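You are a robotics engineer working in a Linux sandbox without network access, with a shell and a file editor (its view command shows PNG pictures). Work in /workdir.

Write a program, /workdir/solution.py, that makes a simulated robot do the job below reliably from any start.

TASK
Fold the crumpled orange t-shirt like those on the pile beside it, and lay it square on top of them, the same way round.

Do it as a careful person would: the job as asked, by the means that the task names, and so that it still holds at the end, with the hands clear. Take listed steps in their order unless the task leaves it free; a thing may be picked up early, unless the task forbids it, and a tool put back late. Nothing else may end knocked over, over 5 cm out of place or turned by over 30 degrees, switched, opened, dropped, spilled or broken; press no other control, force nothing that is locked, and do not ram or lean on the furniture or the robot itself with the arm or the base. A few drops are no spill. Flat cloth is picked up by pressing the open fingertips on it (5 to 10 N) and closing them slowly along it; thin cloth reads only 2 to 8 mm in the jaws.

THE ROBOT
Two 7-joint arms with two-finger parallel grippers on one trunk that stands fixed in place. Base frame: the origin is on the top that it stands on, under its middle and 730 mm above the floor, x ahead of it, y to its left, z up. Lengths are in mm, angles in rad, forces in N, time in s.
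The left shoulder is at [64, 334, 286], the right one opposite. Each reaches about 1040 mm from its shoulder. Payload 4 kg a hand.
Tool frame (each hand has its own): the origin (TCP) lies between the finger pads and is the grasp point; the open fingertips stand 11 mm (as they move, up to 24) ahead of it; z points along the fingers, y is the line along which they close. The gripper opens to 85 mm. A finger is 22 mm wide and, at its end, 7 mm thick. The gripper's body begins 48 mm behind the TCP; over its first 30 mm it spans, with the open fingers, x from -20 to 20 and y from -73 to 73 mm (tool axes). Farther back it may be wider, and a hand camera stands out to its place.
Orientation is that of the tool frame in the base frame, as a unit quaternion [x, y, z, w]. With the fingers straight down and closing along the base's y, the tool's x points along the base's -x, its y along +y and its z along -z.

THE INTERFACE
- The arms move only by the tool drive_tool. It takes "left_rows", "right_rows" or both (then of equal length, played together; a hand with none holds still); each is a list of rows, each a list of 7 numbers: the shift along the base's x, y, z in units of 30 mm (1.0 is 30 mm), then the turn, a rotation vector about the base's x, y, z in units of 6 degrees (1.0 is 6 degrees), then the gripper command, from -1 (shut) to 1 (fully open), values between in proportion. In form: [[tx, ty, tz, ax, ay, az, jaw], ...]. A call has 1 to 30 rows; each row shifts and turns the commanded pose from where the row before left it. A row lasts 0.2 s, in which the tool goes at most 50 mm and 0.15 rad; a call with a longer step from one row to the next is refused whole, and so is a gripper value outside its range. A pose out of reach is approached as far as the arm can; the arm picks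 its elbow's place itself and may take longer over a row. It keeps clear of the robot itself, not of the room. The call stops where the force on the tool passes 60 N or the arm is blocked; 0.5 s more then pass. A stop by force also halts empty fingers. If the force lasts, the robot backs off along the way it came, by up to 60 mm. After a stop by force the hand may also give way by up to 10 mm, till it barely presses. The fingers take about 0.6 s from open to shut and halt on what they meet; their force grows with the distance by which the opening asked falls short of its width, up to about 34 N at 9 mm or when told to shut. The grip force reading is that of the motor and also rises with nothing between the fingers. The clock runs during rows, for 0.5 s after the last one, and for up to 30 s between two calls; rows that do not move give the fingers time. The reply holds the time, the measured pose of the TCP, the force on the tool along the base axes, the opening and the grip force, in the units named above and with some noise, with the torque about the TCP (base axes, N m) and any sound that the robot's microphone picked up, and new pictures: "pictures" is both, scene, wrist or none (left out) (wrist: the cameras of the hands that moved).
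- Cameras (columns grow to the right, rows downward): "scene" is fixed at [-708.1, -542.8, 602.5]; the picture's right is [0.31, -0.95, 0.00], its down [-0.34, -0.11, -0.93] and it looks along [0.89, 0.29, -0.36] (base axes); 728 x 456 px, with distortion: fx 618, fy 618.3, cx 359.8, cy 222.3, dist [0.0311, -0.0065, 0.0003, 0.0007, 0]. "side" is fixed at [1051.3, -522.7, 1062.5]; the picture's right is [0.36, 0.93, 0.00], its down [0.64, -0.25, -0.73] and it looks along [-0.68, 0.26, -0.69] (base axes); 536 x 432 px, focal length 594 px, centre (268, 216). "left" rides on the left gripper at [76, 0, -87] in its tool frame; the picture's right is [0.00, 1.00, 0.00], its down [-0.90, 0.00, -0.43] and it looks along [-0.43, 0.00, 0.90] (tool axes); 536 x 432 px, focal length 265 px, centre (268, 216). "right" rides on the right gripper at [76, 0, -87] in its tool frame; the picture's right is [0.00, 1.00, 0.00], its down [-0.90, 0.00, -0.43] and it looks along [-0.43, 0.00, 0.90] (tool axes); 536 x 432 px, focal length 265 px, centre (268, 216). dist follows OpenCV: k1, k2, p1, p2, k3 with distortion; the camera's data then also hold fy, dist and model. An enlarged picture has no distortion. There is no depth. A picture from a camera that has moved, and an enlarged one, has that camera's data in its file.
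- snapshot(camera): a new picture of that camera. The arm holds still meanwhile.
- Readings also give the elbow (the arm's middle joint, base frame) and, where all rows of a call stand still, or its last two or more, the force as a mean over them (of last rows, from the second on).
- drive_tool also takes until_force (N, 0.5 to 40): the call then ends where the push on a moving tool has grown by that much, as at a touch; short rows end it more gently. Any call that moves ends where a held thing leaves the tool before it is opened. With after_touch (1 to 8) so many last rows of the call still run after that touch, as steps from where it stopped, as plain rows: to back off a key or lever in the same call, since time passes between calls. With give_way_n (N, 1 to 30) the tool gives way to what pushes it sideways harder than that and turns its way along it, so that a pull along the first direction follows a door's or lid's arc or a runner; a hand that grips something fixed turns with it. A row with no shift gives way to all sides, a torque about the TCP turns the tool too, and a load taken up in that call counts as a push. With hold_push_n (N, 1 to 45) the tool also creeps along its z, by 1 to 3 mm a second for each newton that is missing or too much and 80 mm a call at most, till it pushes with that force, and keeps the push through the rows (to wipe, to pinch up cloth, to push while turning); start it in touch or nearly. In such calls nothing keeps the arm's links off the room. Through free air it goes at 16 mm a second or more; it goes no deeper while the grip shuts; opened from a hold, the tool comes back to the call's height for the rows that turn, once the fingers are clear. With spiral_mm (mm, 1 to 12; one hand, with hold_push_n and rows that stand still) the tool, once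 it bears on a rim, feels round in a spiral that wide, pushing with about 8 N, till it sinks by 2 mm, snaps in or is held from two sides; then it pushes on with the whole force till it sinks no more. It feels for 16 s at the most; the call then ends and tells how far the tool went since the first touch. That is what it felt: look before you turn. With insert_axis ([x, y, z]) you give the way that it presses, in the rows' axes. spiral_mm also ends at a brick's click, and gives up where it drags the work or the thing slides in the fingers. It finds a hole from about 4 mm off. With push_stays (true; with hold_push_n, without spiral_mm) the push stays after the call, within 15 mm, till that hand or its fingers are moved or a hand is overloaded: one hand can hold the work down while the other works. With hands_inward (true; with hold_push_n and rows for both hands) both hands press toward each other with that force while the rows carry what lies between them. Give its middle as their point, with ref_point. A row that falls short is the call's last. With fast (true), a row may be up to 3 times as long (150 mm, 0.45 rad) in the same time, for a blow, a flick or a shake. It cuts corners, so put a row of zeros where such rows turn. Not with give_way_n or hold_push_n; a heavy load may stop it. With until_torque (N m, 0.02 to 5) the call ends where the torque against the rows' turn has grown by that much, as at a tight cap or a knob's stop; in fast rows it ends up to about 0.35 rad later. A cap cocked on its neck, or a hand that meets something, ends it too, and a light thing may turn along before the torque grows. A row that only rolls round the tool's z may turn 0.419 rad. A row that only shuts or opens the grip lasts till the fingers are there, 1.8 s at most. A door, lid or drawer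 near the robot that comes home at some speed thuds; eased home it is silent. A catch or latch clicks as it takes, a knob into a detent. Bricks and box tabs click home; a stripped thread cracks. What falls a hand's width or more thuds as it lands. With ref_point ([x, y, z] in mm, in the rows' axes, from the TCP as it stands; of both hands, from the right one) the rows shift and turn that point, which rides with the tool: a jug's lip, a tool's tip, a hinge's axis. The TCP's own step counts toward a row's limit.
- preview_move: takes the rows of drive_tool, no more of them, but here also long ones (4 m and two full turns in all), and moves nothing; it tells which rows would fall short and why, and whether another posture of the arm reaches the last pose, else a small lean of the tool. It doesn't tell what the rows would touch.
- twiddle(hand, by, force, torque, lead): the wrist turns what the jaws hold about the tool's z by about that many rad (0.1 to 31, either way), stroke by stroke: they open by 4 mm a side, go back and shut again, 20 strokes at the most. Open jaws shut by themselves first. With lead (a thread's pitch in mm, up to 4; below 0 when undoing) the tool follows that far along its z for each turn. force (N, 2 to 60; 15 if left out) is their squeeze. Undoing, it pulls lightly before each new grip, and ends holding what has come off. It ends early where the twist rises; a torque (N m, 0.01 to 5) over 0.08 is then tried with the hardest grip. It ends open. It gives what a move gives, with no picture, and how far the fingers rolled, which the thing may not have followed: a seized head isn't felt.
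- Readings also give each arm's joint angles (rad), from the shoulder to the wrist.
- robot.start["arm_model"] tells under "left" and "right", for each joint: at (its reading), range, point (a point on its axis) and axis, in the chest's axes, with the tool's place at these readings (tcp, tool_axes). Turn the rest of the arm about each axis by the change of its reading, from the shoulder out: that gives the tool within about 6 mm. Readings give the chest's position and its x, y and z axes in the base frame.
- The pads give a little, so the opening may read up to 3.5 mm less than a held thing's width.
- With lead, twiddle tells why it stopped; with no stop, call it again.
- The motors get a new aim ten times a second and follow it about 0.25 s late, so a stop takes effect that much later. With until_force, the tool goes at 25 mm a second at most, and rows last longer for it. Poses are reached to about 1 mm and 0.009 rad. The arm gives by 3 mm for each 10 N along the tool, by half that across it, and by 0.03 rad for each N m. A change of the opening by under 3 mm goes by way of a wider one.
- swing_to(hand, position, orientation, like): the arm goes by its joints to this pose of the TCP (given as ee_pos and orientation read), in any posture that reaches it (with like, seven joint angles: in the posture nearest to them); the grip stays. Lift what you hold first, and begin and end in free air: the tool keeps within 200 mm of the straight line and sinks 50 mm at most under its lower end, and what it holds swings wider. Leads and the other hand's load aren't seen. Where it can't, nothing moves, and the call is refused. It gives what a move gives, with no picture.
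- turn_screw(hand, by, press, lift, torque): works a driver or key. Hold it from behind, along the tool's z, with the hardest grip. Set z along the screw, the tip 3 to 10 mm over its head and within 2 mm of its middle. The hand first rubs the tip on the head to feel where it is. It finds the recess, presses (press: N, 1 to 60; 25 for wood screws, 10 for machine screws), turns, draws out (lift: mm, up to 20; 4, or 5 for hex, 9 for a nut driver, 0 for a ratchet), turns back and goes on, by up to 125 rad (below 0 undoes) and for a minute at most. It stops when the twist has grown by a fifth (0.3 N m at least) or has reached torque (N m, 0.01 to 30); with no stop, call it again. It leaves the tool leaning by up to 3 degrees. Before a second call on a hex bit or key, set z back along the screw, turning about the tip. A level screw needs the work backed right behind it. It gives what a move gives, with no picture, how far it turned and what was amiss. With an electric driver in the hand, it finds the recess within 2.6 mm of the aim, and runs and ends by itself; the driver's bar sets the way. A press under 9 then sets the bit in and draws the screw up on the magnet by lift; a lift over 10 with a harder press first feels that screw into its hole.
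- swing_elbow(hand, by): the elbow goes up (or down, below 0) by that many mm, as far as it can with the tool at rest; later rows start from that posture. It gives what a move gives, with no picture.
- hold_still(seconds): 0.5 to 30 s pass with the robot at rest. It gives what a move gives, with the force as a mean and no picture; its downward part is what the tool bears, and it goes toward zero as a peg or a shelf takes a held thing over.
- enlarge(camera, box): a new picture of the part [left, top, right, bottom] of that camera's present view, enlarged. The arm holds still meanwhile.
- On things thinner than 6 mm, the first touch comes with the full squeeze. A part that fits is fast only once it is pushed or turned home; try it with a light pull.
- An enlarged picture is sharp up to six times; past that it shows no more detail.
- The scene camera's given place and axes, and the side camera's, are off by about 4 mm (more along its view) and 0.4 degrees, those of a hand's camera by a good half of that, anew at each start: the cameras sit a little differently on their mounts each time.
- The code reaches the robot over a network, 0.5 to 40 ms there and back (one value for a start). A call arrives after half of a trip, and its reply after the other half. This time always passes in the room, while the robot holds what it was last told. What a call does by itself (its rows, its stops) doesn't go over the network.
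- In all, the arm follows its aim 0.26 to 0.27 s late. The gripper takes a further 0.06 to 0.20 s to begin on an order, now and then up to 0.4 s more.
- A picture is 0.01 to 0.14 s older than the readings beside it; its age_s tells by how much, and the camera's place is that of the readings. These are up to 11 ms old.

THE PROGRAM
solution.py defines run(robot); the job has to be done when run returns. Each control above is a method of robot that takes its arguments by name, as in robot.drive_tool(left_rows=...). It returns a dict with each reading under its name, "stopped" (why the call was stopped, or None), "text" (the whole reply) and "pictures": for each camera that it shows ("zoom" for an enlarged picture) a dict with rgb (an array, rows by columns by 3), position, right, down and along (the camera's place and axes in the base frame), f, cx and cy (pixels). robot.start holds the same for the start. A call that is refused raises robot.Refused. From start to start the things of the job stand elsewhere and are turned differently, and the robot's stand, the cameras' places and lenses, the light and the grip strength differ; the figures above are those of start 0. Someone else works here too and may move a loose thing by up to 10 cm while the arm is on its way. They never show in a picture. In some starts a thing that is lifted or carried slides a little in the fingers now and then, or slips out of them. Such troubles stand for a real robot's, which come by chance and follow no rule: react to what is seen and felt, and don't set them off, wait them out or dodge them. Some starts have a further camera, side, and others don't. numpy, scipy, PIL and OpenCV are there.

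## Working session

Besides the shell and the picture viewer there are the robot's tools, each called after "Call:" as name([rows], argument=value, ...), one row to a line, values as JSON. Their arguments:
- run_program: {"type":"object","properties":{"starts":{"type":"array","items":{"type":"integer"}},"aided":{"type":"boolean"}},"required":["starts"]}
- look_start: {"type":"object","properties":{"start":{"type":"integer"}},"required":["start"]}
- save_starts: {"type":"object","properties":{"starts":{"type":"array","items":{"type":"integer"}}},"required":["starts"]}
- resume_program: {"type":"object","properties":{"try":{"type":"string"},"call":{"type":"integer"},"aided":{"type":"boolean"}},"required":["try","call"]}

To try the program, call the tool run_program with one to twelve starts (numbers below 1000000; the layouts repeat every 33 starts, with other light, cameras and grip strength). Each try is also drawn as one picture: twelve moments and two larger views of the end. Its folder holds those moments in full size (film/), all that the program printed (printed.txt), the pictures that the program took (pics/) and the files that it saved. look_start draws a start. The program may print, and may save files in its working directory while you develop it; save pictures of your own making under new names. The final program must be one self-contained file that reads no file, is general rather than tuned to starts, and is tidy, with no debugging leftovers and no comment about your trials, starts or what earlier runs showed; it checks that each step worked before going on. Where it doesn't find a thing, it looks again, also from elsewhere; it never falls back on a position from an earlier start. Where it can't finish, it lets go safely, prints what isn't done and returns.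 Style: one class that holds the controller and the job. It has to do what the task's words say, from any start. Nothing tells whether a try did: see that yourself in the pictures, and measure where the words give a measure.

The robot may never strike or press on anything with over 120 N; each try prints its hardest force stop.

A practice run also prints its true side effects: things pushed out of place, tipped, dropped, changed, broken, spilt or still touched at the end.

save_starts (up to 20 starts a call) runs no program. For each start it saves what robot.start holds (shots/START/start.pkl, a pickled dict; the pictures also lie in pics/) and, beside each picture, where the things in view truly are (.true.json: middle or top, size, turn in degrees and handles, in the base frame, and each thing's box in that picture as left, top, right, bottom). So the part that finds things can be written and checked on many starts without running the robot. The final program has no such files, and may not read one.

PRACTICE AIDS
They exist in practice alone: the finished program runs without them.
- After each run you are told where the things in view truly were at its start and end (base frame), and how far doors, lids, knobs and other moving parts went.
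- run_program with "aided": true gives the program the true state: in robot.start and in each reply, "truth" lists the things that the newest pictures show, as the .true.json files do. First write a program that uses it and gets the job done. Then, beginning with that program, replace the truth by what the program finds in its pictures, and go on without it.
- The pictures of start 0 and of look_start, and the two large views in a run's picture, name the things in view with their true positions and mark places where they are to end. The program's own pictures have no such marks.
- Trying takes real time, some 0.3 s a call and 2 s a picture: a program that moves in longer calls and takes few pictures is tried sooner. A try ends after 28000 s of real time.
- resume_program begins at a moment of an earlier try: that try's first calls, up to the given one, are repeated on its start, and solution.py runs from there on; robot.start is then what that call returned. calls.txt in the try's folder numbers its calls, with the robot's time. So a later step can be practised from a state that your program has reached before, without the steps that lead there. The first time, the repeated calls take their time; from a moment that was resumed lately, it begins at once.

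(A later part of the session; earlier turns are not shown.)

```bash
cd /workdir; cat src/d_job.py
```

```text
    # ---- gripping ----

    def pinch(self, grips, opening, others=None):
        """Make sure from above that the cloth is still there, press the open fingertips on it, close them slowly and lift."""
        self.look({hand: grip + 70 * UP for hand, grip in grips.items()}, others)
        self.check_unmoved(grips)
        empty, on_pile = list(grips), any(grip[2] > self.pile_top for grip in grips.values())
        for _ in range(3):
            self.jaw.update(dict.fromkeys(empty, opening))
            for height in (55, 35, 12, 0):
                self.step({hand: grip + height * UP for hand, grip in grips.items()})
            if on_pile:
                self.send()
            for share in np.linspace(0, 1, 9):
                self.jaw.update(dict.fromkeys(empty, opening * (1 - share)))
                self.step({hand: grips[hand] - share * UP + 0.005 * np.cos(8 * np.pi * share) * TWIST for hand in empty})
            if on_pile:
                self.send(grips, hold_push_n=8)
            else:
                self.send()
            for share in (0.06, 0.2, 0.5, 1):
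                self.step({hand: grip + share * TEST_LIFT * UP for hand, grip in grips.items()})
            try:
                self.send()
            except RuntimeError:
                self.take_bearings()
                if all(map(self.holds, grips)):
                    raise
            empty, opening = [hand for hand in grips if not self.holds(hand)], opening + 8
            if not empty:
                return
            self.jaw.update(dict.fromkeys(empty, opening))
            self.queue({hand: np.array([self.pose[hand], grip + TEST_LIFT * UP]) for hand, grip in grips.items()})
        self.release(grips)
        self.send()
        raise RuntimeError("the fingers do not get hold of the cloth")

    def holds(self, hand):
        return self.jaw[hand] == 0 and self.reply[hand + "_width"] > 1.2

    def check_hold(self, *hands):
        if not all(map(self.holds, hands)):
            raise RuntimeError("the cloth slipped out of the fingers")

    def release(self, hands, opening=24.0):
        """Open the fingers and draw the hands back along them."""
        self.step()
        self.jaw.update(dict.fromkeys(hands, opening))
        self.step()
        self.step()
        back = {hand: [*-60 * tool_axes(self.pose[hand])[2], 0, 0, 0] for hand in hands}
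        self.queue({hand: np.array([self.pose[hand], self.pose[hand] + back[hand]]) for hand in hands}, 31.0, 0)

    def drape(self, ways, pace, outcome):
        """Carry the cloth to its site, lay it down leg by leg and let it go. A site on the pile moves with the pile."""
        self.state = "loose"
        self.queue({hand: way[:TRANSIT + 1] for hand, way in ways.items()}, 65.0, 2)
        self.send(pictures="wrist")
        self.check_hold(*ways)
        self.state, self.pictures = outcome, [self.sorted_out(hand) for hand in HANDS]
        self.straighten()
        shift = self.follow_pile()
        if outcome == "laid" and shift.any():
            self.shift(HANDS, (*shift, 0))
            ways, self.shirt = {hand: way + [*shift, 0, 0, 0, 0] for hand, way in ways.items()}, self.shirt + shift
        ways = self.over_pile(ways)
        for first in range(TRANSIT, len(ways["left"]) - 1, LEG):
            self.queue({hand: way[first:first + LEG + 1] for hand, way in ways.items()}, pace)
            if len(self.rows["left"]) > 10:
                self.send()
        self.release(HANDS)
        self.send()

    # ---- looking ----

    def look(self, poses, others=None):
        """Take the open hands to these poses and keep their pictures, with the robot itself masked out."""
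        self.jaw.update(dict.fromkeys(poses, 85.0))
        self.travel({**(others or {}), **poses})
        self.send(pictures="wrist")
        self.pictures = [self.sorted_out(hand) for hand in poses]
        self.straighten()
        return self.pictures

    def sorted_out(self, hand):
        picture = dict(self.reply["pictures"][hand])
        other = arm_shape(OTHER[hand], self.pose[OTHER[hand]])[0]
        robot = own_fingers(picture) | hidden(picture, other, ARM_RADII + 5)
        return {**picture, "materials": materials(picture) * ~robot[..., None], "light": tints(picture)[..., 2].copy()}

    def look_at(self, point, hand=None, **view):
        hand = hand or handier(point)
        return self.look({hand: vantage(hand, point, **view)}, {OTHER[hand]: self.aside(OTHER[hand])})

    def inside(self, points):
        """How far points lie inside the table's edge."""
        return sample(self.table + 1000, self.area, points) - 1000

    def off_pile(self, points):
        return beyond(points, self.pile, PACKET)

    def lowest(self, points):
        """How low a hand may let go of the cloth, for the pile's sake."""
        return self.pile_top + RELEASE_HEIGHT - 2 * np.maximum(self.off_pile(points) - 35, 0)

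    def shirt_map(self, centre, reach, z=6.0):
        """Cells round a place at height z, the shirt on them, a field (1 on it, -1 off it, 0 unknown) and its print."""
        cells = grid(centre, reach)
        cloth, bare, printed = cloth_map(self.pictures, cells, z)
        if z < self.pile_top:
            for picture, height in itertools.product(self.pictures, np.linspace(z, self.pile_top, 3)):
                eye = np.asarray(picture["position"])
                cloth &= self.off_pile(cells + (eye[:2] - cells) * (height - z) / (eye[2] - z)) > 14
        inside = self.inside(cells)
        cloth = biggest(cloth & (inside > -60))
        field = cloth * 1.0 - (bare & (inside > 0))
        self.known = cells, field, z
        return cells, cloth, field, printed

    def check_unmoved(self, grips):
        cells, field, z = self.known
        for grip in grips.values():
            near = length(cells - grip[:2]) < 60
            orange, wood, _ = np.any([layers(picture, cells[near][None], z) for picture in self.pictures], 0)[:, 0]
            agreement = (orange * 1.0 - wood) * field[near]
            if (agreement < 0).sum() > 0.3 * max((agreement != 0).sum(), 300):
                raise RuntimeError("the shirt has been moved")

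    def follow_pile(self):
        """Where the last pictures show bare wood in the pile's place, find the pile anew. Tell how far it has gone."""
        cells = grid(self.pile[:2], 300)
        cloth, bare, _ = cloth_map(self.pictures, cells, self.pile_top - 8)
        if bare[np.abs(self.off_pile(cells) + 20) < 10].mean() < 0.12:
            return np.zeros(2)
        frame, _ = fit_outline(cells, cloth * 1.0 - bare, OUTLINE, self.pile[2] + np.array([-0.1, 0, 0.1]))
        shift, self.pile = frame[:2] - self.pile[:2], np.array([*frame[:2], self.pile[2]])
        return shift

    def see_pile(self, place):
        """Look at the print on the pile from two sides, which tells its frame and its height. Tell whether it is there."""
        hand, cells, sightings = handier(place), grid(place, 260), []
        for views, side in enumerate((-80, 80, 0)):
            picture, = self.look_at(place + side * heading(azimuth(hand, place) + np.pi / 2), hand, z=330.0, ahead=80.0)
            cloth, _, printed = cloth_map([picture], cells, self.pile_top)
            frame, match = find_print(cells, printed)
            off = beyond(cells, frame, PACKET)
            if match > 0.25 and cloth[off < -10].mean() > 0.8 and cloth[np.abs(off - 45) < 15].mean() < 0.5:
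                sightings.append((picture["position"], [*placed([WORDS], frame)[0], self.pile_top]))
            if len(sightings) == 2:
                break
            if len(sightings) < views:
                return False
        *words, top = crossing(*np.swapaxes(sightings, 0, 1))
        self.pile_top += 0.6 * (top - self.pile_top)
        self.pile = np.array([*placed([-WORDS], (*words, frame[2]))[0], frame[2]])
        return True

    def survey(self):
        """Find the table, the pile and the shirt, looking in more directions until all are seen."""
        seen, cells = [], grid((300, 0), 900, 5.0)
        for hand in HANDS:
            self.swing(hand, outlook(hand, -0.45 * np.sign(SHOULDER[hand][1]), 260.0, 0.5, 500.0))
        for turn, radius, lean in ((-0.45, 260.0, 0.5), (0.45, 300.0, 0.6), (1.2, 240.0, 0.3), (-1.55, 160.0, 0.22)):
            seen += self.look({hand: outlook(hand, turn * np.sign(SHOULDER[hand][1]), radius, lean, 500.0) for hand in HANDS})
            self.table = depth_inside(table_map(seen, self.area), 5.0)
            cloth, _, printed = cloth_map(seen, cells, 30.0)
            labels, count = ndimage.label(ndimage.binary_opening(cloth & (self.inside(cells) > -150), iterations=5))
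            heaps = sorted((labels == label for label in range(1, count + 1)), key=lambda heap: -heap.sum())[:3]
            heaps = [heap for heap in heaps if heap.sum() > 500]
            if len(heaps) > 1 and turn != -0.45:
                break
        for heap in sorted(heaps, key=lambda heap: -(printed & heap).sum()):
            if self.see_pile(cells[heap].mean(0)):
                break
        else:
            raise RuntimeError("the pile is not to be seen")
        self.pictures = seen = seen + self.pictures
        cells, cloth, _, _ = self.shirt_map((300, 0), 900, 15.0)
        if cloth.sum() < 1500:
            raise RuntimeError("the shirt is not to be seen")
        self.shirt = cells[cloth].mean(0)
        seen += self.look_at(self.shirt, ahead=60.0)
        self.table = depth_inside(table_map(seen, self.area, (self.off_pile(self.area) < 15) | cloth[::2, ::2], 120.0), 5.0)
        self.plan()

    # ---- planning ----

    def slack(self, poses):
        """The arms' margins, also to the pile and to whatever may stand beside the table, away from the pile."""
        found = [margins(poses)]
        for hand, pose in poses.items() if self.pile is not None else ():
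            centres, radii = arm_shape(hand, pose)[0][..., 4:, :], ARM_RADII[4:]
            xy, above = centres[..., :2], centres[..., 2] - radii
            inside, off = self.inside(xy) - radii, self.off_pile(xy) - radii
            beside = np.minimum(np.maximum(inside + 40, above - 220), np.maximum(inside + 130, above - 430))
            found += [np.maximum(beside, np.minimum(280 - off, above)), np.maximum(off, 3 * (above - self.pile_top - 8))]
        return joined(found)

    def strain(self, frames, moment):
        """What it costs the arms to be at this moment in each of the frames; a z of 0 stands for a pinch."""
        poses, aims, costs = {}, {}, 0
        for hand, (across, along, z, turn, tilt) in moment.items():
            xy, tipped = np.moveaxis(placed([(across, along), np.add((across, along), tilt)], frames), 1, 0)
            yaw = facing(hand, xy, frames[:, 2] + turn, 2.6)
            costs += lack(xy[:, :1], min(80, self.pile[0] - 200) if z else 80)
            if z:
                poses[hand] = posed(hand, xy, np.maximum(z, self.lowest(xy)), yaw)
                costs += 1500 * length(poses[hand][:, 4:]) ** 2
                poses[hand][:, 4:] += tipped - xy
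            else:
                aims[hand] = xy, yaw
        grips = pinch_poses(aims)
        return costs + sum(6000 * length(grip[:, 4:]) ** 2 for grip in grips.values()) + lack(self.slack({**poses, **grips}), 40)

    def site(self, cloth, overhang, stages, near):
        """The cost and the best frame for a step with these moments, if possible near another frame.

        cloth: the points that the shirt covers, each of which may pass the edge of the free table by its overhang.
        """
        trunk = trunk_distance(np.dstack([self.area, np.full(self.table.shape, 50)]))
        free = np.minimum.reduce([self.table, np.maximum(self.off_pile(self.area) - 15, -30), 2 * trunk]) + 1000

        def best_of(frames):
            room = sample(free, self.area, placed(cloth, frames)) - 1000
            costs = (80 * lack(room + overhang, 0) + 2 * (np.maximum(20 - room, 0) ** 2).sum(-1)) / len(cloth)
            turn = np.abs(wrap(frames[:, 2] - near[2]))
            costs += 400 * turn ** 2 + 6000 * np.maximum(turn - 1.3, 0) ** 2 + 0.004 * length(frames[:, :2] - near[:2]) ** 2
            for moment, count in zip(stages, itertools.chain((4000, 1500), itertools.repeat(700))):
                keep = np.argsort(costs)[:count]
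                frames, costs = frames[keep], costs[keep] + self.strain(frames[keep], moment)
            return costs.min(), frames[np.argmin(costs)]

        origins = self.area[::7, ::7][(self.table[::7, ::7] > -10) & (self.area[::7, ::7, 0] > 40) & (length(self.area[::7, ::7]) < 750)]
        cost, frame = best_of(np.array([(*xy, angle) for xy in origins for angle in np.arange(-np.pi, np.pi, 0.2)]))
        for step in (12.0, 4.0):
            cost, frame = best_of(frame + np.array(list(itertools.product(range(-3, 4), repeat=3))) * step * [1, 1, 0.005])
        return cost, frame

    def plan(self):
        """Choose where on the table each step takes place, from the last one back to the first."""
        def last_cost(option):
            return sum(self.strain(self.pile[None], moment)[0] for moment in moments(*option, SIDE_STEPS[[0, 1, -1]] + self.pile_top * np.array([0, 1, 0])))

        pinch = [(0, 0, 0)]
        lasts = sorted(itertools.product(ORDERS, map(side_holds, SIDES)), key=last_cost)[:2]
        cloth = covering(HALVED)
        overhangs = [np.interp(cloth[:, 0] * np.sign(holds[0, 0]), (-215, -130, -95, 135, 215), (28, 24, -15, -15, 40)) for _, holds in lasts]
        for hands in ORDERS:
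            stages = moments(hands, SHOULDER_HOLDS, HALVING_STEPS[[-1, 2, 0]], np.pi / 2)
            sites = [self.site(cloth, overhang, moments(*last, pinch) + stages, self.pile) for last, overhang in zip(lasts, overhangs)]
            self.halvings[hands] = min(((cost + last_cost(last), frame) for (cost, frame), last in zip(sites, lasts)), key=lambda site: site[0])

        cloth = covering(np.vstack([(175, -290), (250, -9), SHOULDERS[1:]]))
        overhang = np.minimum(60, 0.7 * length(cloth - np.clip(cloth, SHOULDER_HOLDS[1], SHOULDER_HOLDS[0])) - 45)
        trail, level = covering(TRAIL), (0, 0)
        for hem, top in ORDERS:
            sites = []
            for hands, (later, halving) in self.halvings.items():
                stages = moments(hands, SHOULDER_HOLDS, pinch, np.pi / 2) + moments((hem, top), DIAGONAL_HOLDS, blend(*DIAGONAL_STEPS, (1, 0, 0.5)))
                cost, frame = self.site(cloth, overhang, stages, halving)
                sites.append((later + cost, frame))
            cost, diagonal = min(sites, key=lambda site: site[0])
            ends = placed(DIAGONAL_HOLDS, diagonal)
            stages = [{hem: (-25, 50, 0, 0, level), top: (*TRAIL_END, 0, level)}, {hem: (25, 50, 0, 0, level)}, {top: (*TRAIL_START, 0, level)}]
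            more, frame = self.site(trail, 0.15 * trail[:, 1] - 40, stages, np.array([*ends[0], bearing(ends[1] - ends[0])]))
            self.openings[top] = cost + more, frame, diagonal

    def over_pile(self, ways):
        return {hand: way + np.maximum(self.lowest(way[:, :2]) - way[:, 2], 0)[:, None] * UP for hand, way in ways.items()}

    def smoothed(self, ways):
        """The ways of a carry, with the hands' lean and the course of the transit eased."""
        steps = np.arange(len(ways["left"]))
        leans = np.eye(12).reshape(12, 2, 1, 6)[[4, 5, 10, 11]] * NUDGE * np.ones((len(steps), 1))
        shifts = np.eye(2, 6)[:, None, None] * np.sin(np.pi * np.minimum(steps / TRANSIT, 1))[:, None] * np.ones((2, 1, 1))
        return eased(self.over_pile(ways), np.concatenate([leans, shifts]), lambda tried: lack(self.slack(tried), 30), np.arange(0.5, 6))

    def carry_cost(self, ways):
        return lack(self.slack(ways), 30).mean() + sum(500 * (way[:, 4:] ** 2).mean() + 20 * ((way[:, 3] - azimuth(hand, way)) ** 2).mean()
                                                       for hand, way in ways.items())

    # ---- the job ----

    def trail_yaw(self, top):
        """The yaw with which a hand lays the trail; it is undone by TRAIL_TWIST on the way to the diagonal."""
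        _, trail, diagonal = self.openings[top]
        hem, tip = placed(DIAGONAL_HOLDS, diagonal)
        return grip_yaw(top, trail[:2], trail[2] + TRAIL_TWIST, tip, wrap(bearing(tip - hem) - trail[2]) - TRAIL_TWIST)

    def pick_up(self, cells, cloth, field, printed):
        """Take the shirt by a sleeve that lies flat or a corner that is known, else by the tip that sticks out most, away from the print.

        The sleeve on the side of the diagonal's hold comes first, since it brings the shoulders on top.
        """
        points, level = cells[cloth & (self.off_pile(cells) > 30)], 0.0
        for side in SIDES:
            frame, score = fit_outline(cells, field, side_holds(side, SLEEVE), TURNS)
            if score > 0.76 and (side < 0 or self.corner is None):
                self.corner = placed(SLEEVE[3:4] * (side, 1), frame)[0]
        if len(points) < 200:
            hold, outward, level = self.pile[:2], self.pile[2], self.pile_top + 12
        else:
            middle = blend(self.shirt, np.vstack([self.shirt, cells[printed]]).mean(0), 0.3)
            away = length(points - middle) + 3 * np.minimum(self.inside(points) - 10, 0)
            if self.corner is not None:
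                away -= 3 * np.maximum(length(points - self.corner) - 40, 0)
            hold, outward = tip_hold(cells[cloth], points[np.argmax(away)], 16.0)

        def grip(hand):
            yaw = outward + self.trail_yaw(hand) - self.openings[hand][1][2] - TRAIL_TWIST
            return pinch_pose(hand, hold, azimuth(hand, hold) + np.clip(wrap(yaw - azimuth(hand, hold)), -2.75, 2.75), level)

        top = min(HANDS, key=lambda hand: self.openings[hand][0] + 10 * lack(self.slack({hand: grip(hand)}), 25) + 6000 * length(grip(hand)[4:]) ** 2)
        self.corner = None
        self.pinch({top: grip(top)}, 40.0, {OTHER[top]: self.aside(OTHER[top])})

    def put_down(self, hand):
        """Let the shirt hang free from one hand and lay it down in a line, so that its lowest corner can be taken next."""
        stages = [{hand: (*place, 0, (0, 0))} for place in (REST_END, (0, 60, 0), REST_START)]
        here, (_, site) = self.pose[hand][:3], self.site(covering(TRAIL), -50, stages, self.openings[hand][1])
        start, end = placed([REST_START[:2], REST_END[:2]], site)
        self.travel({OTHER[hand]: self.aside(OTHER[hand])})
        self.follow(hand, [[*blend(here[:2], start, 0.3), max(here[2], 450)], [*start, REST_START[2]]], azimuth(hand, start), 65.0, 2)
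        self.shirt, self.corner = (start + end) / 2, start
        self.send()
        self.follow(hand, [[*end, REST_END[2]]], azimuth(hand, end))
        self.release([hand], 40.0)
        self.send()

    def spread(self, top):
        """Let the shirt hang from one hand, trail it, take its lowest corner too and lay it down stretched between both."""
        hem, (_, trail, diagonal), yaw = OTHER[top], self.openings[top], self.trail_yaw(top)
        here, (start, end) = self.pose[top][:3], placed([TRAIL_START[:2], TRAIL_END[:2]], trail)
        centre = self.shirt if here[2] < 150 else here[:2]
        self.follow(top, [[*blend(here[:2], centre, 0.6), max(220, here[2])], [*blend(centre, start, 0.4), max(480, here[2])],
                          [*start, TRAIL_START[2]]], yaw, 80.0, 2)
        self.shirt, self.state = start, "loose"
        self.send()
        self.check_hold(top)
        self.step()
        self.follow(top, [[*end, TRAIL_END[2]]], yaw)
        self.look({hem: vantage(hem, placed([(0, 60)], trail)[0], 280.0, 70.0)})
        self.check_hold(top)

        cells, cloth, _, _ = self.shirt_map(placed([(0, 100)], trail)[0], 260)
        points = cells[cloth]
        along = local(points, trail)[:, 1]
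        if (along < 170).sum() < 100:
            self.put_down(top)
            return
        hold, outward = tip_hold(points[along < along.min() + 150], points[np.argmin(along)], 32.0)
        keys = bar_keys(diagonal, DIAGONAL_HOLDS, DIAGONAL_STEPS, 34 + 0.85 * max(along.min() - 45, 0))
        angle, ends = keys[0][3], placed(DIAGONAL_HOLDS, diagonal)
        turn = wrap(angle - outward - np.pi)
        hem_yaw = grip_yaw(hem, hold, outward, ends[0], turn)
        self.pinch({hem: pinch_pose(hem, hold, hem_yaw)}, 38.0)
        turns = {hem: hem_yaw + turn - angle, top: yaw - TRAIL_TWIST - angle + wrap(angle - trail[2])}
        self.shirt, self.corner = placed([(0, 30)], diagonal)[0], ends[0]
        self.drape(self.smoothed(bar_ways({hem: self.pose[hem], top: self.pose[top]}, keys[:1], keys[1:], turns)), 48.0, "loose")

    def refold(self, options, steps, level, turn, opening, outcome):
        """Pinch two holds with the hands turned so far from their line, lift the shirt and lay it down by the steps.

        options: the hands, the places where they pinch, which holds of the shirt those are, the frame to lay it in, its cost.
        """
        tries = []
        for (hands, places, holds, frame, cost), flips in itertools.product(options, itertools.product((0, np.pi), repeat=2)):
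            keys, angle = bar_keys(frame, holds, steps, 5.0), bearing(places[1] - places[0])
            grips = pinch_poses({hand: (place, facing(hand, place, angle + flip + turn, np.pi))
                                 for hand, place, flip in zip(hands, places, flips)}, level)
            rise = [*blend(places.mean(0), self.shirt, 0.6), keys[0][2] - 20, angle, keys[0][4], 0]
            ways = bar_ways({hand: grip + TEST_LIFT * UP for hand, grip in grips.items()}, [rise, keys[0]], keys[1:])
            crossed = max(grips["right"][1] - grips["left"][1], 0)
            tries.append((0.05 * self.carry_cost(self.over_pile(ways)) + 0.2 * (cost + lack(self.slack(grips), 25) + 2 * crossed), ways, grips, frame))
        tries = [(cost, self.smoothed(ways), grips, frame) for cost, ways, grips, frame in sorted(tries, key=lambda tried: tried[0])[:3]]
        _, ways, grips, frame = min(tries, key=lambda tried: tried[0] + self.carry_cost(tried[1]))
        self.pinch(grips, opening)
        self.shirt, self.corner = frame[:2], None
        self.drape(ways, 30.0, outcome)

    def halve(self, frame, face):
        """Lift the shirt by its shoulders and lay it to and fro, so that its lower half ends under its chest.

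        Where it lies on its face (face -1), it is laid the other way round.
        """
        places = placed(SHOULDER_HOLDS[::face], frame)
        options = [(hands, places, SHOULDER_HOLDS, site, cost) for hands, (cost, site) in self.halvings.items()]
        self.refold(options, HALVING_STEPS, 0.0, np.pi / 2, 38.0, "halved")

    def lay_on_pile(self, frame, level):
        """Lift the halved shirt by one side's fold and lay it to and fro on the pile, so that both sides end underneath.

        Where it lies on the pile already, it is taken farther in, to keep the fingers off the pile's edge.
        Where it rides up on the pile, it looks narrower than it is.
        """
        inset, self.lays = 20.0 * bool(level), self.lays + 1
        shrink = 0 if level else np.interp(self.off_pile(frame[:2]), (135, 180), (18, 0))
        fold, collar = np.mean([extent(self.halved, across) for across in (-60, 60)], 0)
        goal = np.array([*placed([(0, 4 - (fold + collar) / 2)], self.pile)[0], self.pile[2]])
        options = []
        for hands, side in itertools.product(ORDERS, SIDES):
            holds = SIDE_HOLDS + [(-inset, extent(self.halved, side * 90)[0] + PACKET[1] + inset / 2), (-inset, 0)]
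            options.append((hands, placed(side_holds(side, holds - (shrink, 0)), frame), side_holds(side, holds), goal, 0))
        steps = SIDE_STEPS + (0, self.pile_top, 0) + np.outer([1, 0.7, 0.3, 0, 0], (inset, -inset, 0))
        self.refold(options, steps, level, 0.0, 44.0, "laid")

    def lies_square(self, frame, points):
        """Whether the packet is square on the pile; each new try is judged a little more leniently."""
        errors = self.off_pile(points).max() / 34, abs(local(frame[:2], self.pile)[0]) / 30, abs(wrap(frame[2] - self.pile[2])) / 0.17
        return max(errors) < 0.8 + 0.2 * self.lays

    def advance(self):
        """See how the shirt lies and take the step that comes next. Tell whether the job is done."""
        for hand in filter(self.holds, HANDS):
            self.spread(hand)
            return False
        if not self.openings:
            self.survey()
        else:
            self.look_at(self.shirt, **({"z": 330.0, "ahead": 60.0} if self.off_pile(self.shirt) < 0 else {}))
        level = self.pile_top + 12 if self.off_pile(self.shirt) < 0 else 0.0
        cells, cloth, field, printed = self.shirt_map(self.shirt, 380, level + 6)
        if cloth.sum() < 1500:
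            self.openings = {}
            raise RuntimeError("the shirt is not where it was")
        points = cells[cloth]
        self.shirt = points[np.argmin(length(points - points.mean(0)))]
        printed &= ndimage.binary_dilation(cloth, iterations=8)
        frame, match = find_print(cells, printed)
        if self.state == "laid" and match > 0.25 and self.off_pile(points).max() < 70:
            if self.lies_square(frame, points):
                return True
            self.lay_on_pile(frame, level)
        elif self.state == "halved" and match > 0.25 and is_halved(cells, field, frame):
            self.halved = local(points, frame)
            self.lay_on_pile(frame, level)
        else:
            frame, score = fit_outline(cells, field, SHOULDERS, TURNS)
            if not level and score > 0.66:
                self.halve(frame, 1 if (length(cells[printed] - frame[:2]) < 130).sum() > 40 else -1)
            else:
                self.pick_up(cells, cloth, field, printed)
        return False

    def recover(self, keep):
        """After a step has failed, leave the shirt in one hand at most, or put it down, and take the free hands aside."""
        self.call("hold_still", seconds=0.5)
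        self.take_bearings()
        aloft = [hand for hand in HANDS if self.holds(hand) and self.pose[hand][2] > self.pile_top + 90]
        keepers = sorted(aloft, key=lambda hand: self.openings[hand][0])[:1]
        for hand in sorted(HANDS, key=lambda hand: (hand in keepers, -self.pose[hand][2])):
            if hand in keepers and keep:
                break
            try:
                if hand in keepers:
                    self.put_down(hand)
                self.release([hand], 40.0)
                self.travel({hand: self.aside(hand)})
                self.send()
            except (RuntimeError, self.robot.Refused):
                self.take_bearings()
                self.call("drive_tool", **{hand + "_rows": [[0, 0, 0, 0, 0, 0, 0]]})
                self.take_bearings()
                self.swing(hand, self.aside(hand))
        self.straighten()

    def run(self):
        failed = False
        for _ in range(MOST_STEPS):
            try:
                if self.advance():
                    return
                failed = False
            except (RuntimeError, ValueError, self.robot.Refused) as trouble:
                print("Going on from a new look:", trouble)
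                self.recover(keep=not failed)
                failed = True
        self.recover(keep=False)
        print("Not done: the shirt does not lie folded and square on the pile.")
```

```bash
cd /workdir; cat src/a_geom.py
```

```text
"""Spread a crumpled t-shirt, fold it like those on the pile and lay it on top of them."""
import contextlib
import itertools

import cv2
import numpy as np
from scipy import ndimage, optimize
from scipy.spatial.transform import Rotation

# A hand's pose is [x, y, z, yaw, lean x, lean y]: with no lean the fingers point down, the tool's x
# (the camera's side) points along yaw, and the lean tips the fingers that many rad toward x and y.
HANDS = ("left", "right")
ORDERS, SIDES = (HANDS, HANDS[::-1]), (1, -1)
OTHER = {"left": "right", "right": "left"}
SHOULDER = {"left": np.array([60.0, 330.0, 286.0]), "right": np.array([60.0, -330.0, 286.0])}
UPPER_ARM, FOREARM, HAND_LENGTH = 421.0, 314.0, 310.0
PINCH_HEIGHT, RELEASE_HEIGHT, TEST_LIFT, CAMERA_PITCH = 21.0, 33.0, 55.0, 0.445
UP, TWIST = np.eye(6)[2:4]
# The fixed parts of the robot as capsules (end, end, radius): mast, head, mast plate, arm columns.
TRUNK = [((0, 0, 90), (-160, 0, 800), 24), ((-120, -70, 850), (-120, 70, 850), 75), ((-80, 0, 60), (50, 0, 60), 50),
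         ((60, 330, 0), (60, 330, 280), 60), ((60, -330, 0), (60, -330, 280), 60)]
ARM_RADII = np.array([50, 55, 45, 45, 50, 48, 48, 45, 36, 36, 28, 22], float)
NUDGE = np.array([1, 1, 1, 1 / 150, 1 / 250, 1 / 250])
# The way of two hands that carry the cloth has so many steps to its site, and so many in each leg there.
TRANSIT, LEG = 24, 10


def wrap(angle):
    return (angle + np.pi) % (2 * np.pi) - np.pi


def heading(angle):
    return np.stack([np.cos(angle), np.sin(angle)], -1)


def bearing(vector):
    return np.arctan2(vector[..., 1], vector[..., 0])


def length(vector):
    return np.sqrt((vector * vector).sum(-1))


def blend(a, b, share):
    """Points between a and b, one row for each share."""
    return np.asarray(a, float) + np.multiply.outer(share, np.asarray(b, float) - a)


def placed(points, frame):
    """Points (across, along) of a frame [x, y, angle], whose 'along' points toward its angle."""
    points, frame = np.asarray(points, float), np.asarray(frame, float)[..., None, :]
    return frame[..., :2] + points[..., :1] * heading(frame[..., 2] - np.pi / 2) + points[..., 1:] * heading(frame[..., 2])


def local(points, frame):
    """The inverse of placed, for one frame."""
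    return (np.asarray(points, float) - frame[:2]) @ heading(frame[2] - np.array([np.pi / 2, 0])).T


def lack(margin, wanted):
    """A cost that grows with what the margins lack."""
    return (np.maximum(wanted - margin, 0) ** 2 + 10 * np.maximum(wanted - 30 - margin, 0) ** 2).sum(-1)


def tool_axes(pose):
    yaw, lx, ly = pose[..., 3], pose[..., 4], pose[..., 5]
    lean = np.hypot(lx, ly)
    sine, versine = np.sinc(lean / np.pi), -0.5 * np.sinc(lean / (2 * np.pi)) ** 2
    share = np.cos(yaw) * lx + np.sin(yaw) * ly
    x = np.stack([np.cos(yaw) + share * versine * lx, np.sin(yaw) + share * versine * ly, share * sine], -1)
    z = np.stack([lx * sine, ly * sine, -np.cos(lean)], -1)
    return x, np.cross(z, x), z


def rotation(pose):
    return Rotation.from_matrix(np.stack(tool_axes(pose), -1))


def azimuth(hand, point):
    """The direction of a point from the arm's column; the cut lies on the arm's outer rear side."""
    side = np.sign(SHOULDER[hand][1])
    return wrap(bearing(point[..., :2] - SHOULDER[hand][:2]) + 0.6 * side) - 0.6 * side


def elbow_angles(out, up):
    """For a wrist so far out and up from the shoulder: its distance and the two links' elevations."""
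    span = np.hypot(out, up)
    d = np.clip(span, 120.0, UPPER_ARM + FOREARM - 0.1)
    rise = np.arctan2(up, out)
    upper = rise + np.arccos((UPPER_ARM ** 2 + d * d - FOREARM ** 2) / (2 * UPPER_ARM * d))
    fore = rise - np.arccos((FOREARM ** 2 + d * d - UPPER_ARM ** 2) / (2 * FOREARM * d))
    return span, upper, fore


def lean_table():
    """The least outward lean with which the hand reaches each (radius, height), on a 20 mm grid."""
    radius, height, lean = np.meshgrid(np.arange(0, 1100, 20.0), np.arange(0, 1000, 20.0),
                                       np.linspace(-0.7, 1.7, 97), indexing="ij")
    out = radius - HAND_LENGTH * np.sin(lean)
    span, upper, fore = elbow_angles(out, height + HAND_LENGTH * np.cos(lean) - SHOULDER["left"][2])
    slack = np.minimum.reduce([690 - span, span - 280, 300 * (1.86 - np.abs(fore + np.pi / 2 - lean)), out - 90, 100 * (1.75 - upper)])
    best = np.argmax(np.minimum(slack, 0) - np.abs(lean), -1)
    return ndimage.gaussian_filter(lean[0, 0][best], 0.8, mode="nearest")


LEAN_TABLE = lean_table()


def reach_lean(hand, point):
    radius = length(point[..., :2] - SHOULDER[hand][:2])
    lean = ndimage.map_coordinates(LEAN_TABLE, [radius.ravel() / 20, point[..., 2].ravel() / 20], order=1, mode="nearest")
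    return lean.reshape(radius.shape)[..., None] * heading(azimuth(hand, point))


def posed(hand, xy, z, yaw=None):
    """The pose at a place that leans no more than it has to; without a yaw the camera faces outward."""
    xy = np.asarray(xy, float)
    point = np.concatenate([xy, np.broadcast_to(z, xy.shape[:-1])[..., None]], -1)
    yaw = azimuth(hand, point) if yaw is None else np.broadcast_to(yaw, xy.shape[:-1])
    return np.concatenate([point, np.asarray(yaw)[..., None], reach_lean(hand, point)], -1)


def facing(hand, xy, yaw, limit=np.pi / 2):
    """A yaw, or its opposite where it would twist the wrist beyond the limit."""
    outward = azimuth(hand, np.asarray(xy, float))
    twist = wrap(yaw - outward)
    return outward + twist - np.pi * np.sign(twist) * (np.abs(twist) > limit)


def grip_yaw(hand, xy, yaw, later, turn):
    """A yaw or its opposite, whichever suits the wrist both here and, after a turn, at a later place."""
    middle = (azimuth(hand, xy) + azimuth(hand, later) - turn) / 2
    return middle + wrap(2 * (yaw - middle)) / 2


def pinch_pose(hand, xy, yaw, top=0.0, partner=None):
    """The pose with both fingertips pressed on a level surface, so the hand may lean only along its yaw.

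    It gives way to a partner whose wrist leans toward it.
    """
    pose = posed(hand, xy, top + PINCH_HEIGHT, yaw)
    ahead = heading(pose[..., 3])
    share = (pose[..., 4:] * ahead).sum(-1)
    lean = length(pose[..., 4:]) ** 2 * share / (share ** 2 + 1e-3)
    if partner is not None:
        apart = heading(bearing(pose - partner))
        lean += np.minimum((partner[..., 4:] * apart).sum(-1) + 0.05, 0) * (apart * ahead).sum(-1)
    lean = np.clip(lean, -0.5, 0.5)[..., None]
    rise = PINCH_HEIGHT * (np.cos(lean) - 1) + 9 * np.abs(np.sin(lean))
    return np.concatenate([pose[..., :2] - 10 * lean * ahead, pose[..., 2:3] + rise, pose[..., 3:4], lean * ahead], -1)


def pinch_poses(aims, top=0.0):
    """The same for one hand or both, each with its place and its yaw."""
    alone = {hand: pinch_pose(hand, *aim, top) for hand, aim in aims.items()}
    return {hand: pinch_pose(hand, *aim, top, alone.get(OTHER[hand])) for hand, aim in aims.items()}


def arm_shape(hand, pose):
    """The centres of the spheres that cover the arm, elbow up, and the slack in its joints (about mm)."""
    x, y, z = tool_axes(pose)
    tcp, shoulder = pose[..., :3], SHOULDER[hand]
    wrist = tcp - HAND_LENGTH * z
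    out, turn = length(wrist[..., :2] - shoulder[:2]), azimuth(hand, wrist)
    span, upper, _ = elbow_angles(out, wrist[..., 2] - shoulder[2])
    elbow = shoulder + UPPER_ARM * np.concatenate([np.cos(upper)[..., None] * heading(turn), np.sin(upper)[..., None]], -1)
    fore = wrist - elbow
    bend = np.arccos(np.clip((fore * z).sum(-1) / length(fore), -1, 1))
    slack = [728 - span, np.minimum(1.5 * (span - 248), 130 * (2.08 - upper)), 300 * (2.02 - bend), out - 45,
             300 * (3.15 - np.abs(turn)), 150 * (2.95 - np.abs(pose[..., 3] - turn))]
    centres = [(shoulder + 2 * elbow) / 3, elbow, elbow + fore / 3, wrist - fore / 3, wrist, tcp - 225 * z, tcp - 145 * z,
               tcp - 160 * z + 55 * x, tcp - 75 * z + 30 * y, tcp - 75 * z - 30 * y, tcp - 87 * z + 76 * x, tcp - 10 * z]
    return np.stack(centres, -2), np.stack(slack, -1)


def trunk_distance(points):
    nearest = np.inf
    for a, b, radius in TRUNK:
        offset, axis = points - a, np.subtract(b, a, dtype=float)
        along = np.clip(offset @ axis / (axis @ axis), 0, 1)
        nearest = np.minimum(nearest, length(offset - along[..., None] * axis) - radius)
    return nearest


def joined(parts):
    shape = np.broadcast_shapes(*(part.shape[:-1] for part in parts))
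    return np.concatenate([np.broadcast_to(part, shape + part.shape[-1:]) for part in parts], -1)


def margins(poses):
    """How far (mm) one arm or both are from each joint limit, from the trunk and from each other."""
    found, spheres = [], []
    for hand, pose in poses.items():
        centres, slack = arm_shape(hand, pose)
        found += [slack, trunk_distance(centres) - ARM_RADII]
        spheres.append(centres)
    if len(spheres) == 2:
        found.append((length(spheres[0][..., None, :] - spheres[1][..., None, :, :]) - ARM_RADII).min(-1) - ARM_RADII)
    return joined(found)


def clearance(poses):
    return margins(poses).min(-1)


def led(hand, points, start, end, share):
    """A path through the points whose yaw and lean pass from those of start to those of end."""
    lean = reach_lean(hand, points)
    lean += blend(start[4:] - reach_lean(hand, start[:3]), end[4:] - reach_lean(hand, end[:3]), share)
    return np.column_stack([points, blend(start[3], end[3], share), lean])


def swung(hand, start, end):
    """A first guess at a way: round the arm's column, and drawn in where it has to pass the mast."""
    base, ends, share = SHOULDER[hand][:2], np.array([start, end]), np.linspace(0, 1, 31)
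    first, last = azimuth(hand, ends)
    turn, radius, z = blend(first, last, share), blend(*length(ends[:, :2] - base), share), blend(start[2], end[2], share)
    mast = -2.0 * np.sign(base[1])
    if (first - mast) * (last - mast) < 0:
        middle = np.clip((mast - first) / (last - first), 0.35, 0.65)
        turn = np.interp(share, [0, middle, 1], [first, mast, last])
        pull = np.interp(share, [0, middle - 0.12, middle + 0.12, 1], [0, 1, 1, 0])
        radius += pull * (185 - radius)
        z += pull * (np.clip(z, 330, 590) - z)
    way = led(hand, np.column_stack([base + radius[:, None] * heading(turn), z]), start, end, share)
    way[:, 3] = turn + blend(start[3] - first, end[3] - last, share)
    return way


def eased(ways, modes, harm, orders):
    """Bend the hands' ways by smooth waves of these orders, in each of the modes, so that they come to least harm."""
    lines = np.array(list(ways.values()))
    waves = np.sin(np.pi * np.outer(orders, np.linspace(0, 1, lines.shape[1]))) / np.maximum(orders, 1)[:, None]
    stiffness, nudges = np.tile(1 + 0.1 * orders ** 2, len(modes)), np.concatenate([0 * modes[:1], modes])

    def bent(bends):
        return lines + ((bends.reshape(len(modes), -1) @ waves)[:, None, :, None] * modes).sum(0)

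    def cost(bends):
        harms = 10 * harm(dict(zip(ways, np.moveaxis(bent(bends) + nudges, 1, 0))))
        return harms[0].sum() + stiffness @ bends ** 2, ((harms[1:] - harms[0]) @ waves.T).ravel() + 2 * stiffness * bends

    best = optimize.minimize(cost, 0 * stiffness, jac=True, method="L-BFGS-B", options={"maxfun": 45, "ftol": 2e-3})
    return dict(zip(ways, bent(best.x)))


def cleared(starts, ways, slack, floor=0.0):
    """The ways, bent so as to gain slack and, between their ends, to keep above floor; and their least margin."""
    def harm(tried):
        total = lack(slack({**starts, **tried}), 30)
        for hand, way in ways.items():
            climb = np.linspace(0, 2500, len(way))
            lowest = np.minimum(floor, np.minimum(way[0, 2] + climb, way[-1, 2] + climb[::-1]))
            total += 2 * np.maximum(lowest - tried[hand][..., 2], 0) ** 2
        return total

    ways = eased(ways, np.eye(6 * len(ways)).reshape(-1, len(ways), 1, 6) * NUDGE, harm, np.arange(1, 8))
    return ways, clearance({**starts, **ways}).min()


def handier(point):
    return min(HANDS, key=lambda hand: abs(length(point - SHOULDER[hand][:2]) - 480))


def vantage(hand, target, z=385.0, ahead=130.0):
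    """A pose from which the hand's camera looks down on a place, so far ahead of the picture's middle."""
    turn, far, height = azimuth(hand, target), length(target - SHOULDER[hand][:2]), z + 110
    radius = np.clip(far - ahead - 30, 195 + 0.41 * far, 680)
    return outlook(hand, turn, radius, CAMERA_PITCH + np.arctan2(far - radius - 45, height) - np.arctan2(ahead, height), z)


def outlook(hand, turn, radius, lean, z):
    """A pose so far from the arm's column, from which its camera looks out along turn."""
    return np.array([*SHOULDER[hand][:2] + radius * heading(turn), z, turn, *lean * heading(turn)])


def bar_keys(frame, holds, steps, sag):
    """Keys [x, y, z, angle, span, tilt] for a bar between two holds, from steps (to its right, up, tilt to its left)."""
    first, second = placed(holds, frame)
    angle = bearing(second - first)
    return [[*(first + second) / 2 + aside * heading(angle - np.pi / 2), z, angle, length(second - first) - sag, tilt]
            for aside, z, tilt in steps]


def bar_ways(starts, transit, keys, turns=None):
    """The ways of two hands that carry a bar through the keys of the transit and then the others.

    Each hand keeps its turn to the bar, or takes the one given on the way to the first key.
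    """
    first, second = starts.values()
    keys = np.array([[*(first + second)[:3] / 2, bearing(second - first), length((second - first)[:2]), 0], *transit, *keys])
    keys[:, 3] = np.unwrap(keys[::-1, 3])[::-1]
    marks = np.interp(np.arange(TRANSIT + 1 + LEG * (len(keys) - len(transit) - 1)),
                      [0, TRANSIT, TRANSIT + 10 * LEG], [0, len(transit), len(transit) + 10])
    bar = np.column_stack([np.interp(marks, np.arange(len(keys)), part) for part in keys.T])
    share, ways = np.minimum(marks, 1), {}
    for (hand, start), side in zip(starts.items(), (-0.5, 0.5)):
        points = bar[:, :3] + side * np.column_stack([bar[:, 4:5] * heading(bar[:, 3]), (1 - share) * (second - first)[2]])
        ways[hand] = led(hand, points, start, posed(hand, points[-1, :2], points[-1, 2]), share)
        ways[hand][:, 4:] += bar[:, 5:] * heading(bar[:, 3] + np.pi / 2)
        turn = start[3] - bar[0, 3]
        ways[hand][:, 3] = bar[:, 3] + blend(turn, turns[hand] if turns else turn, share)
    return ways
```

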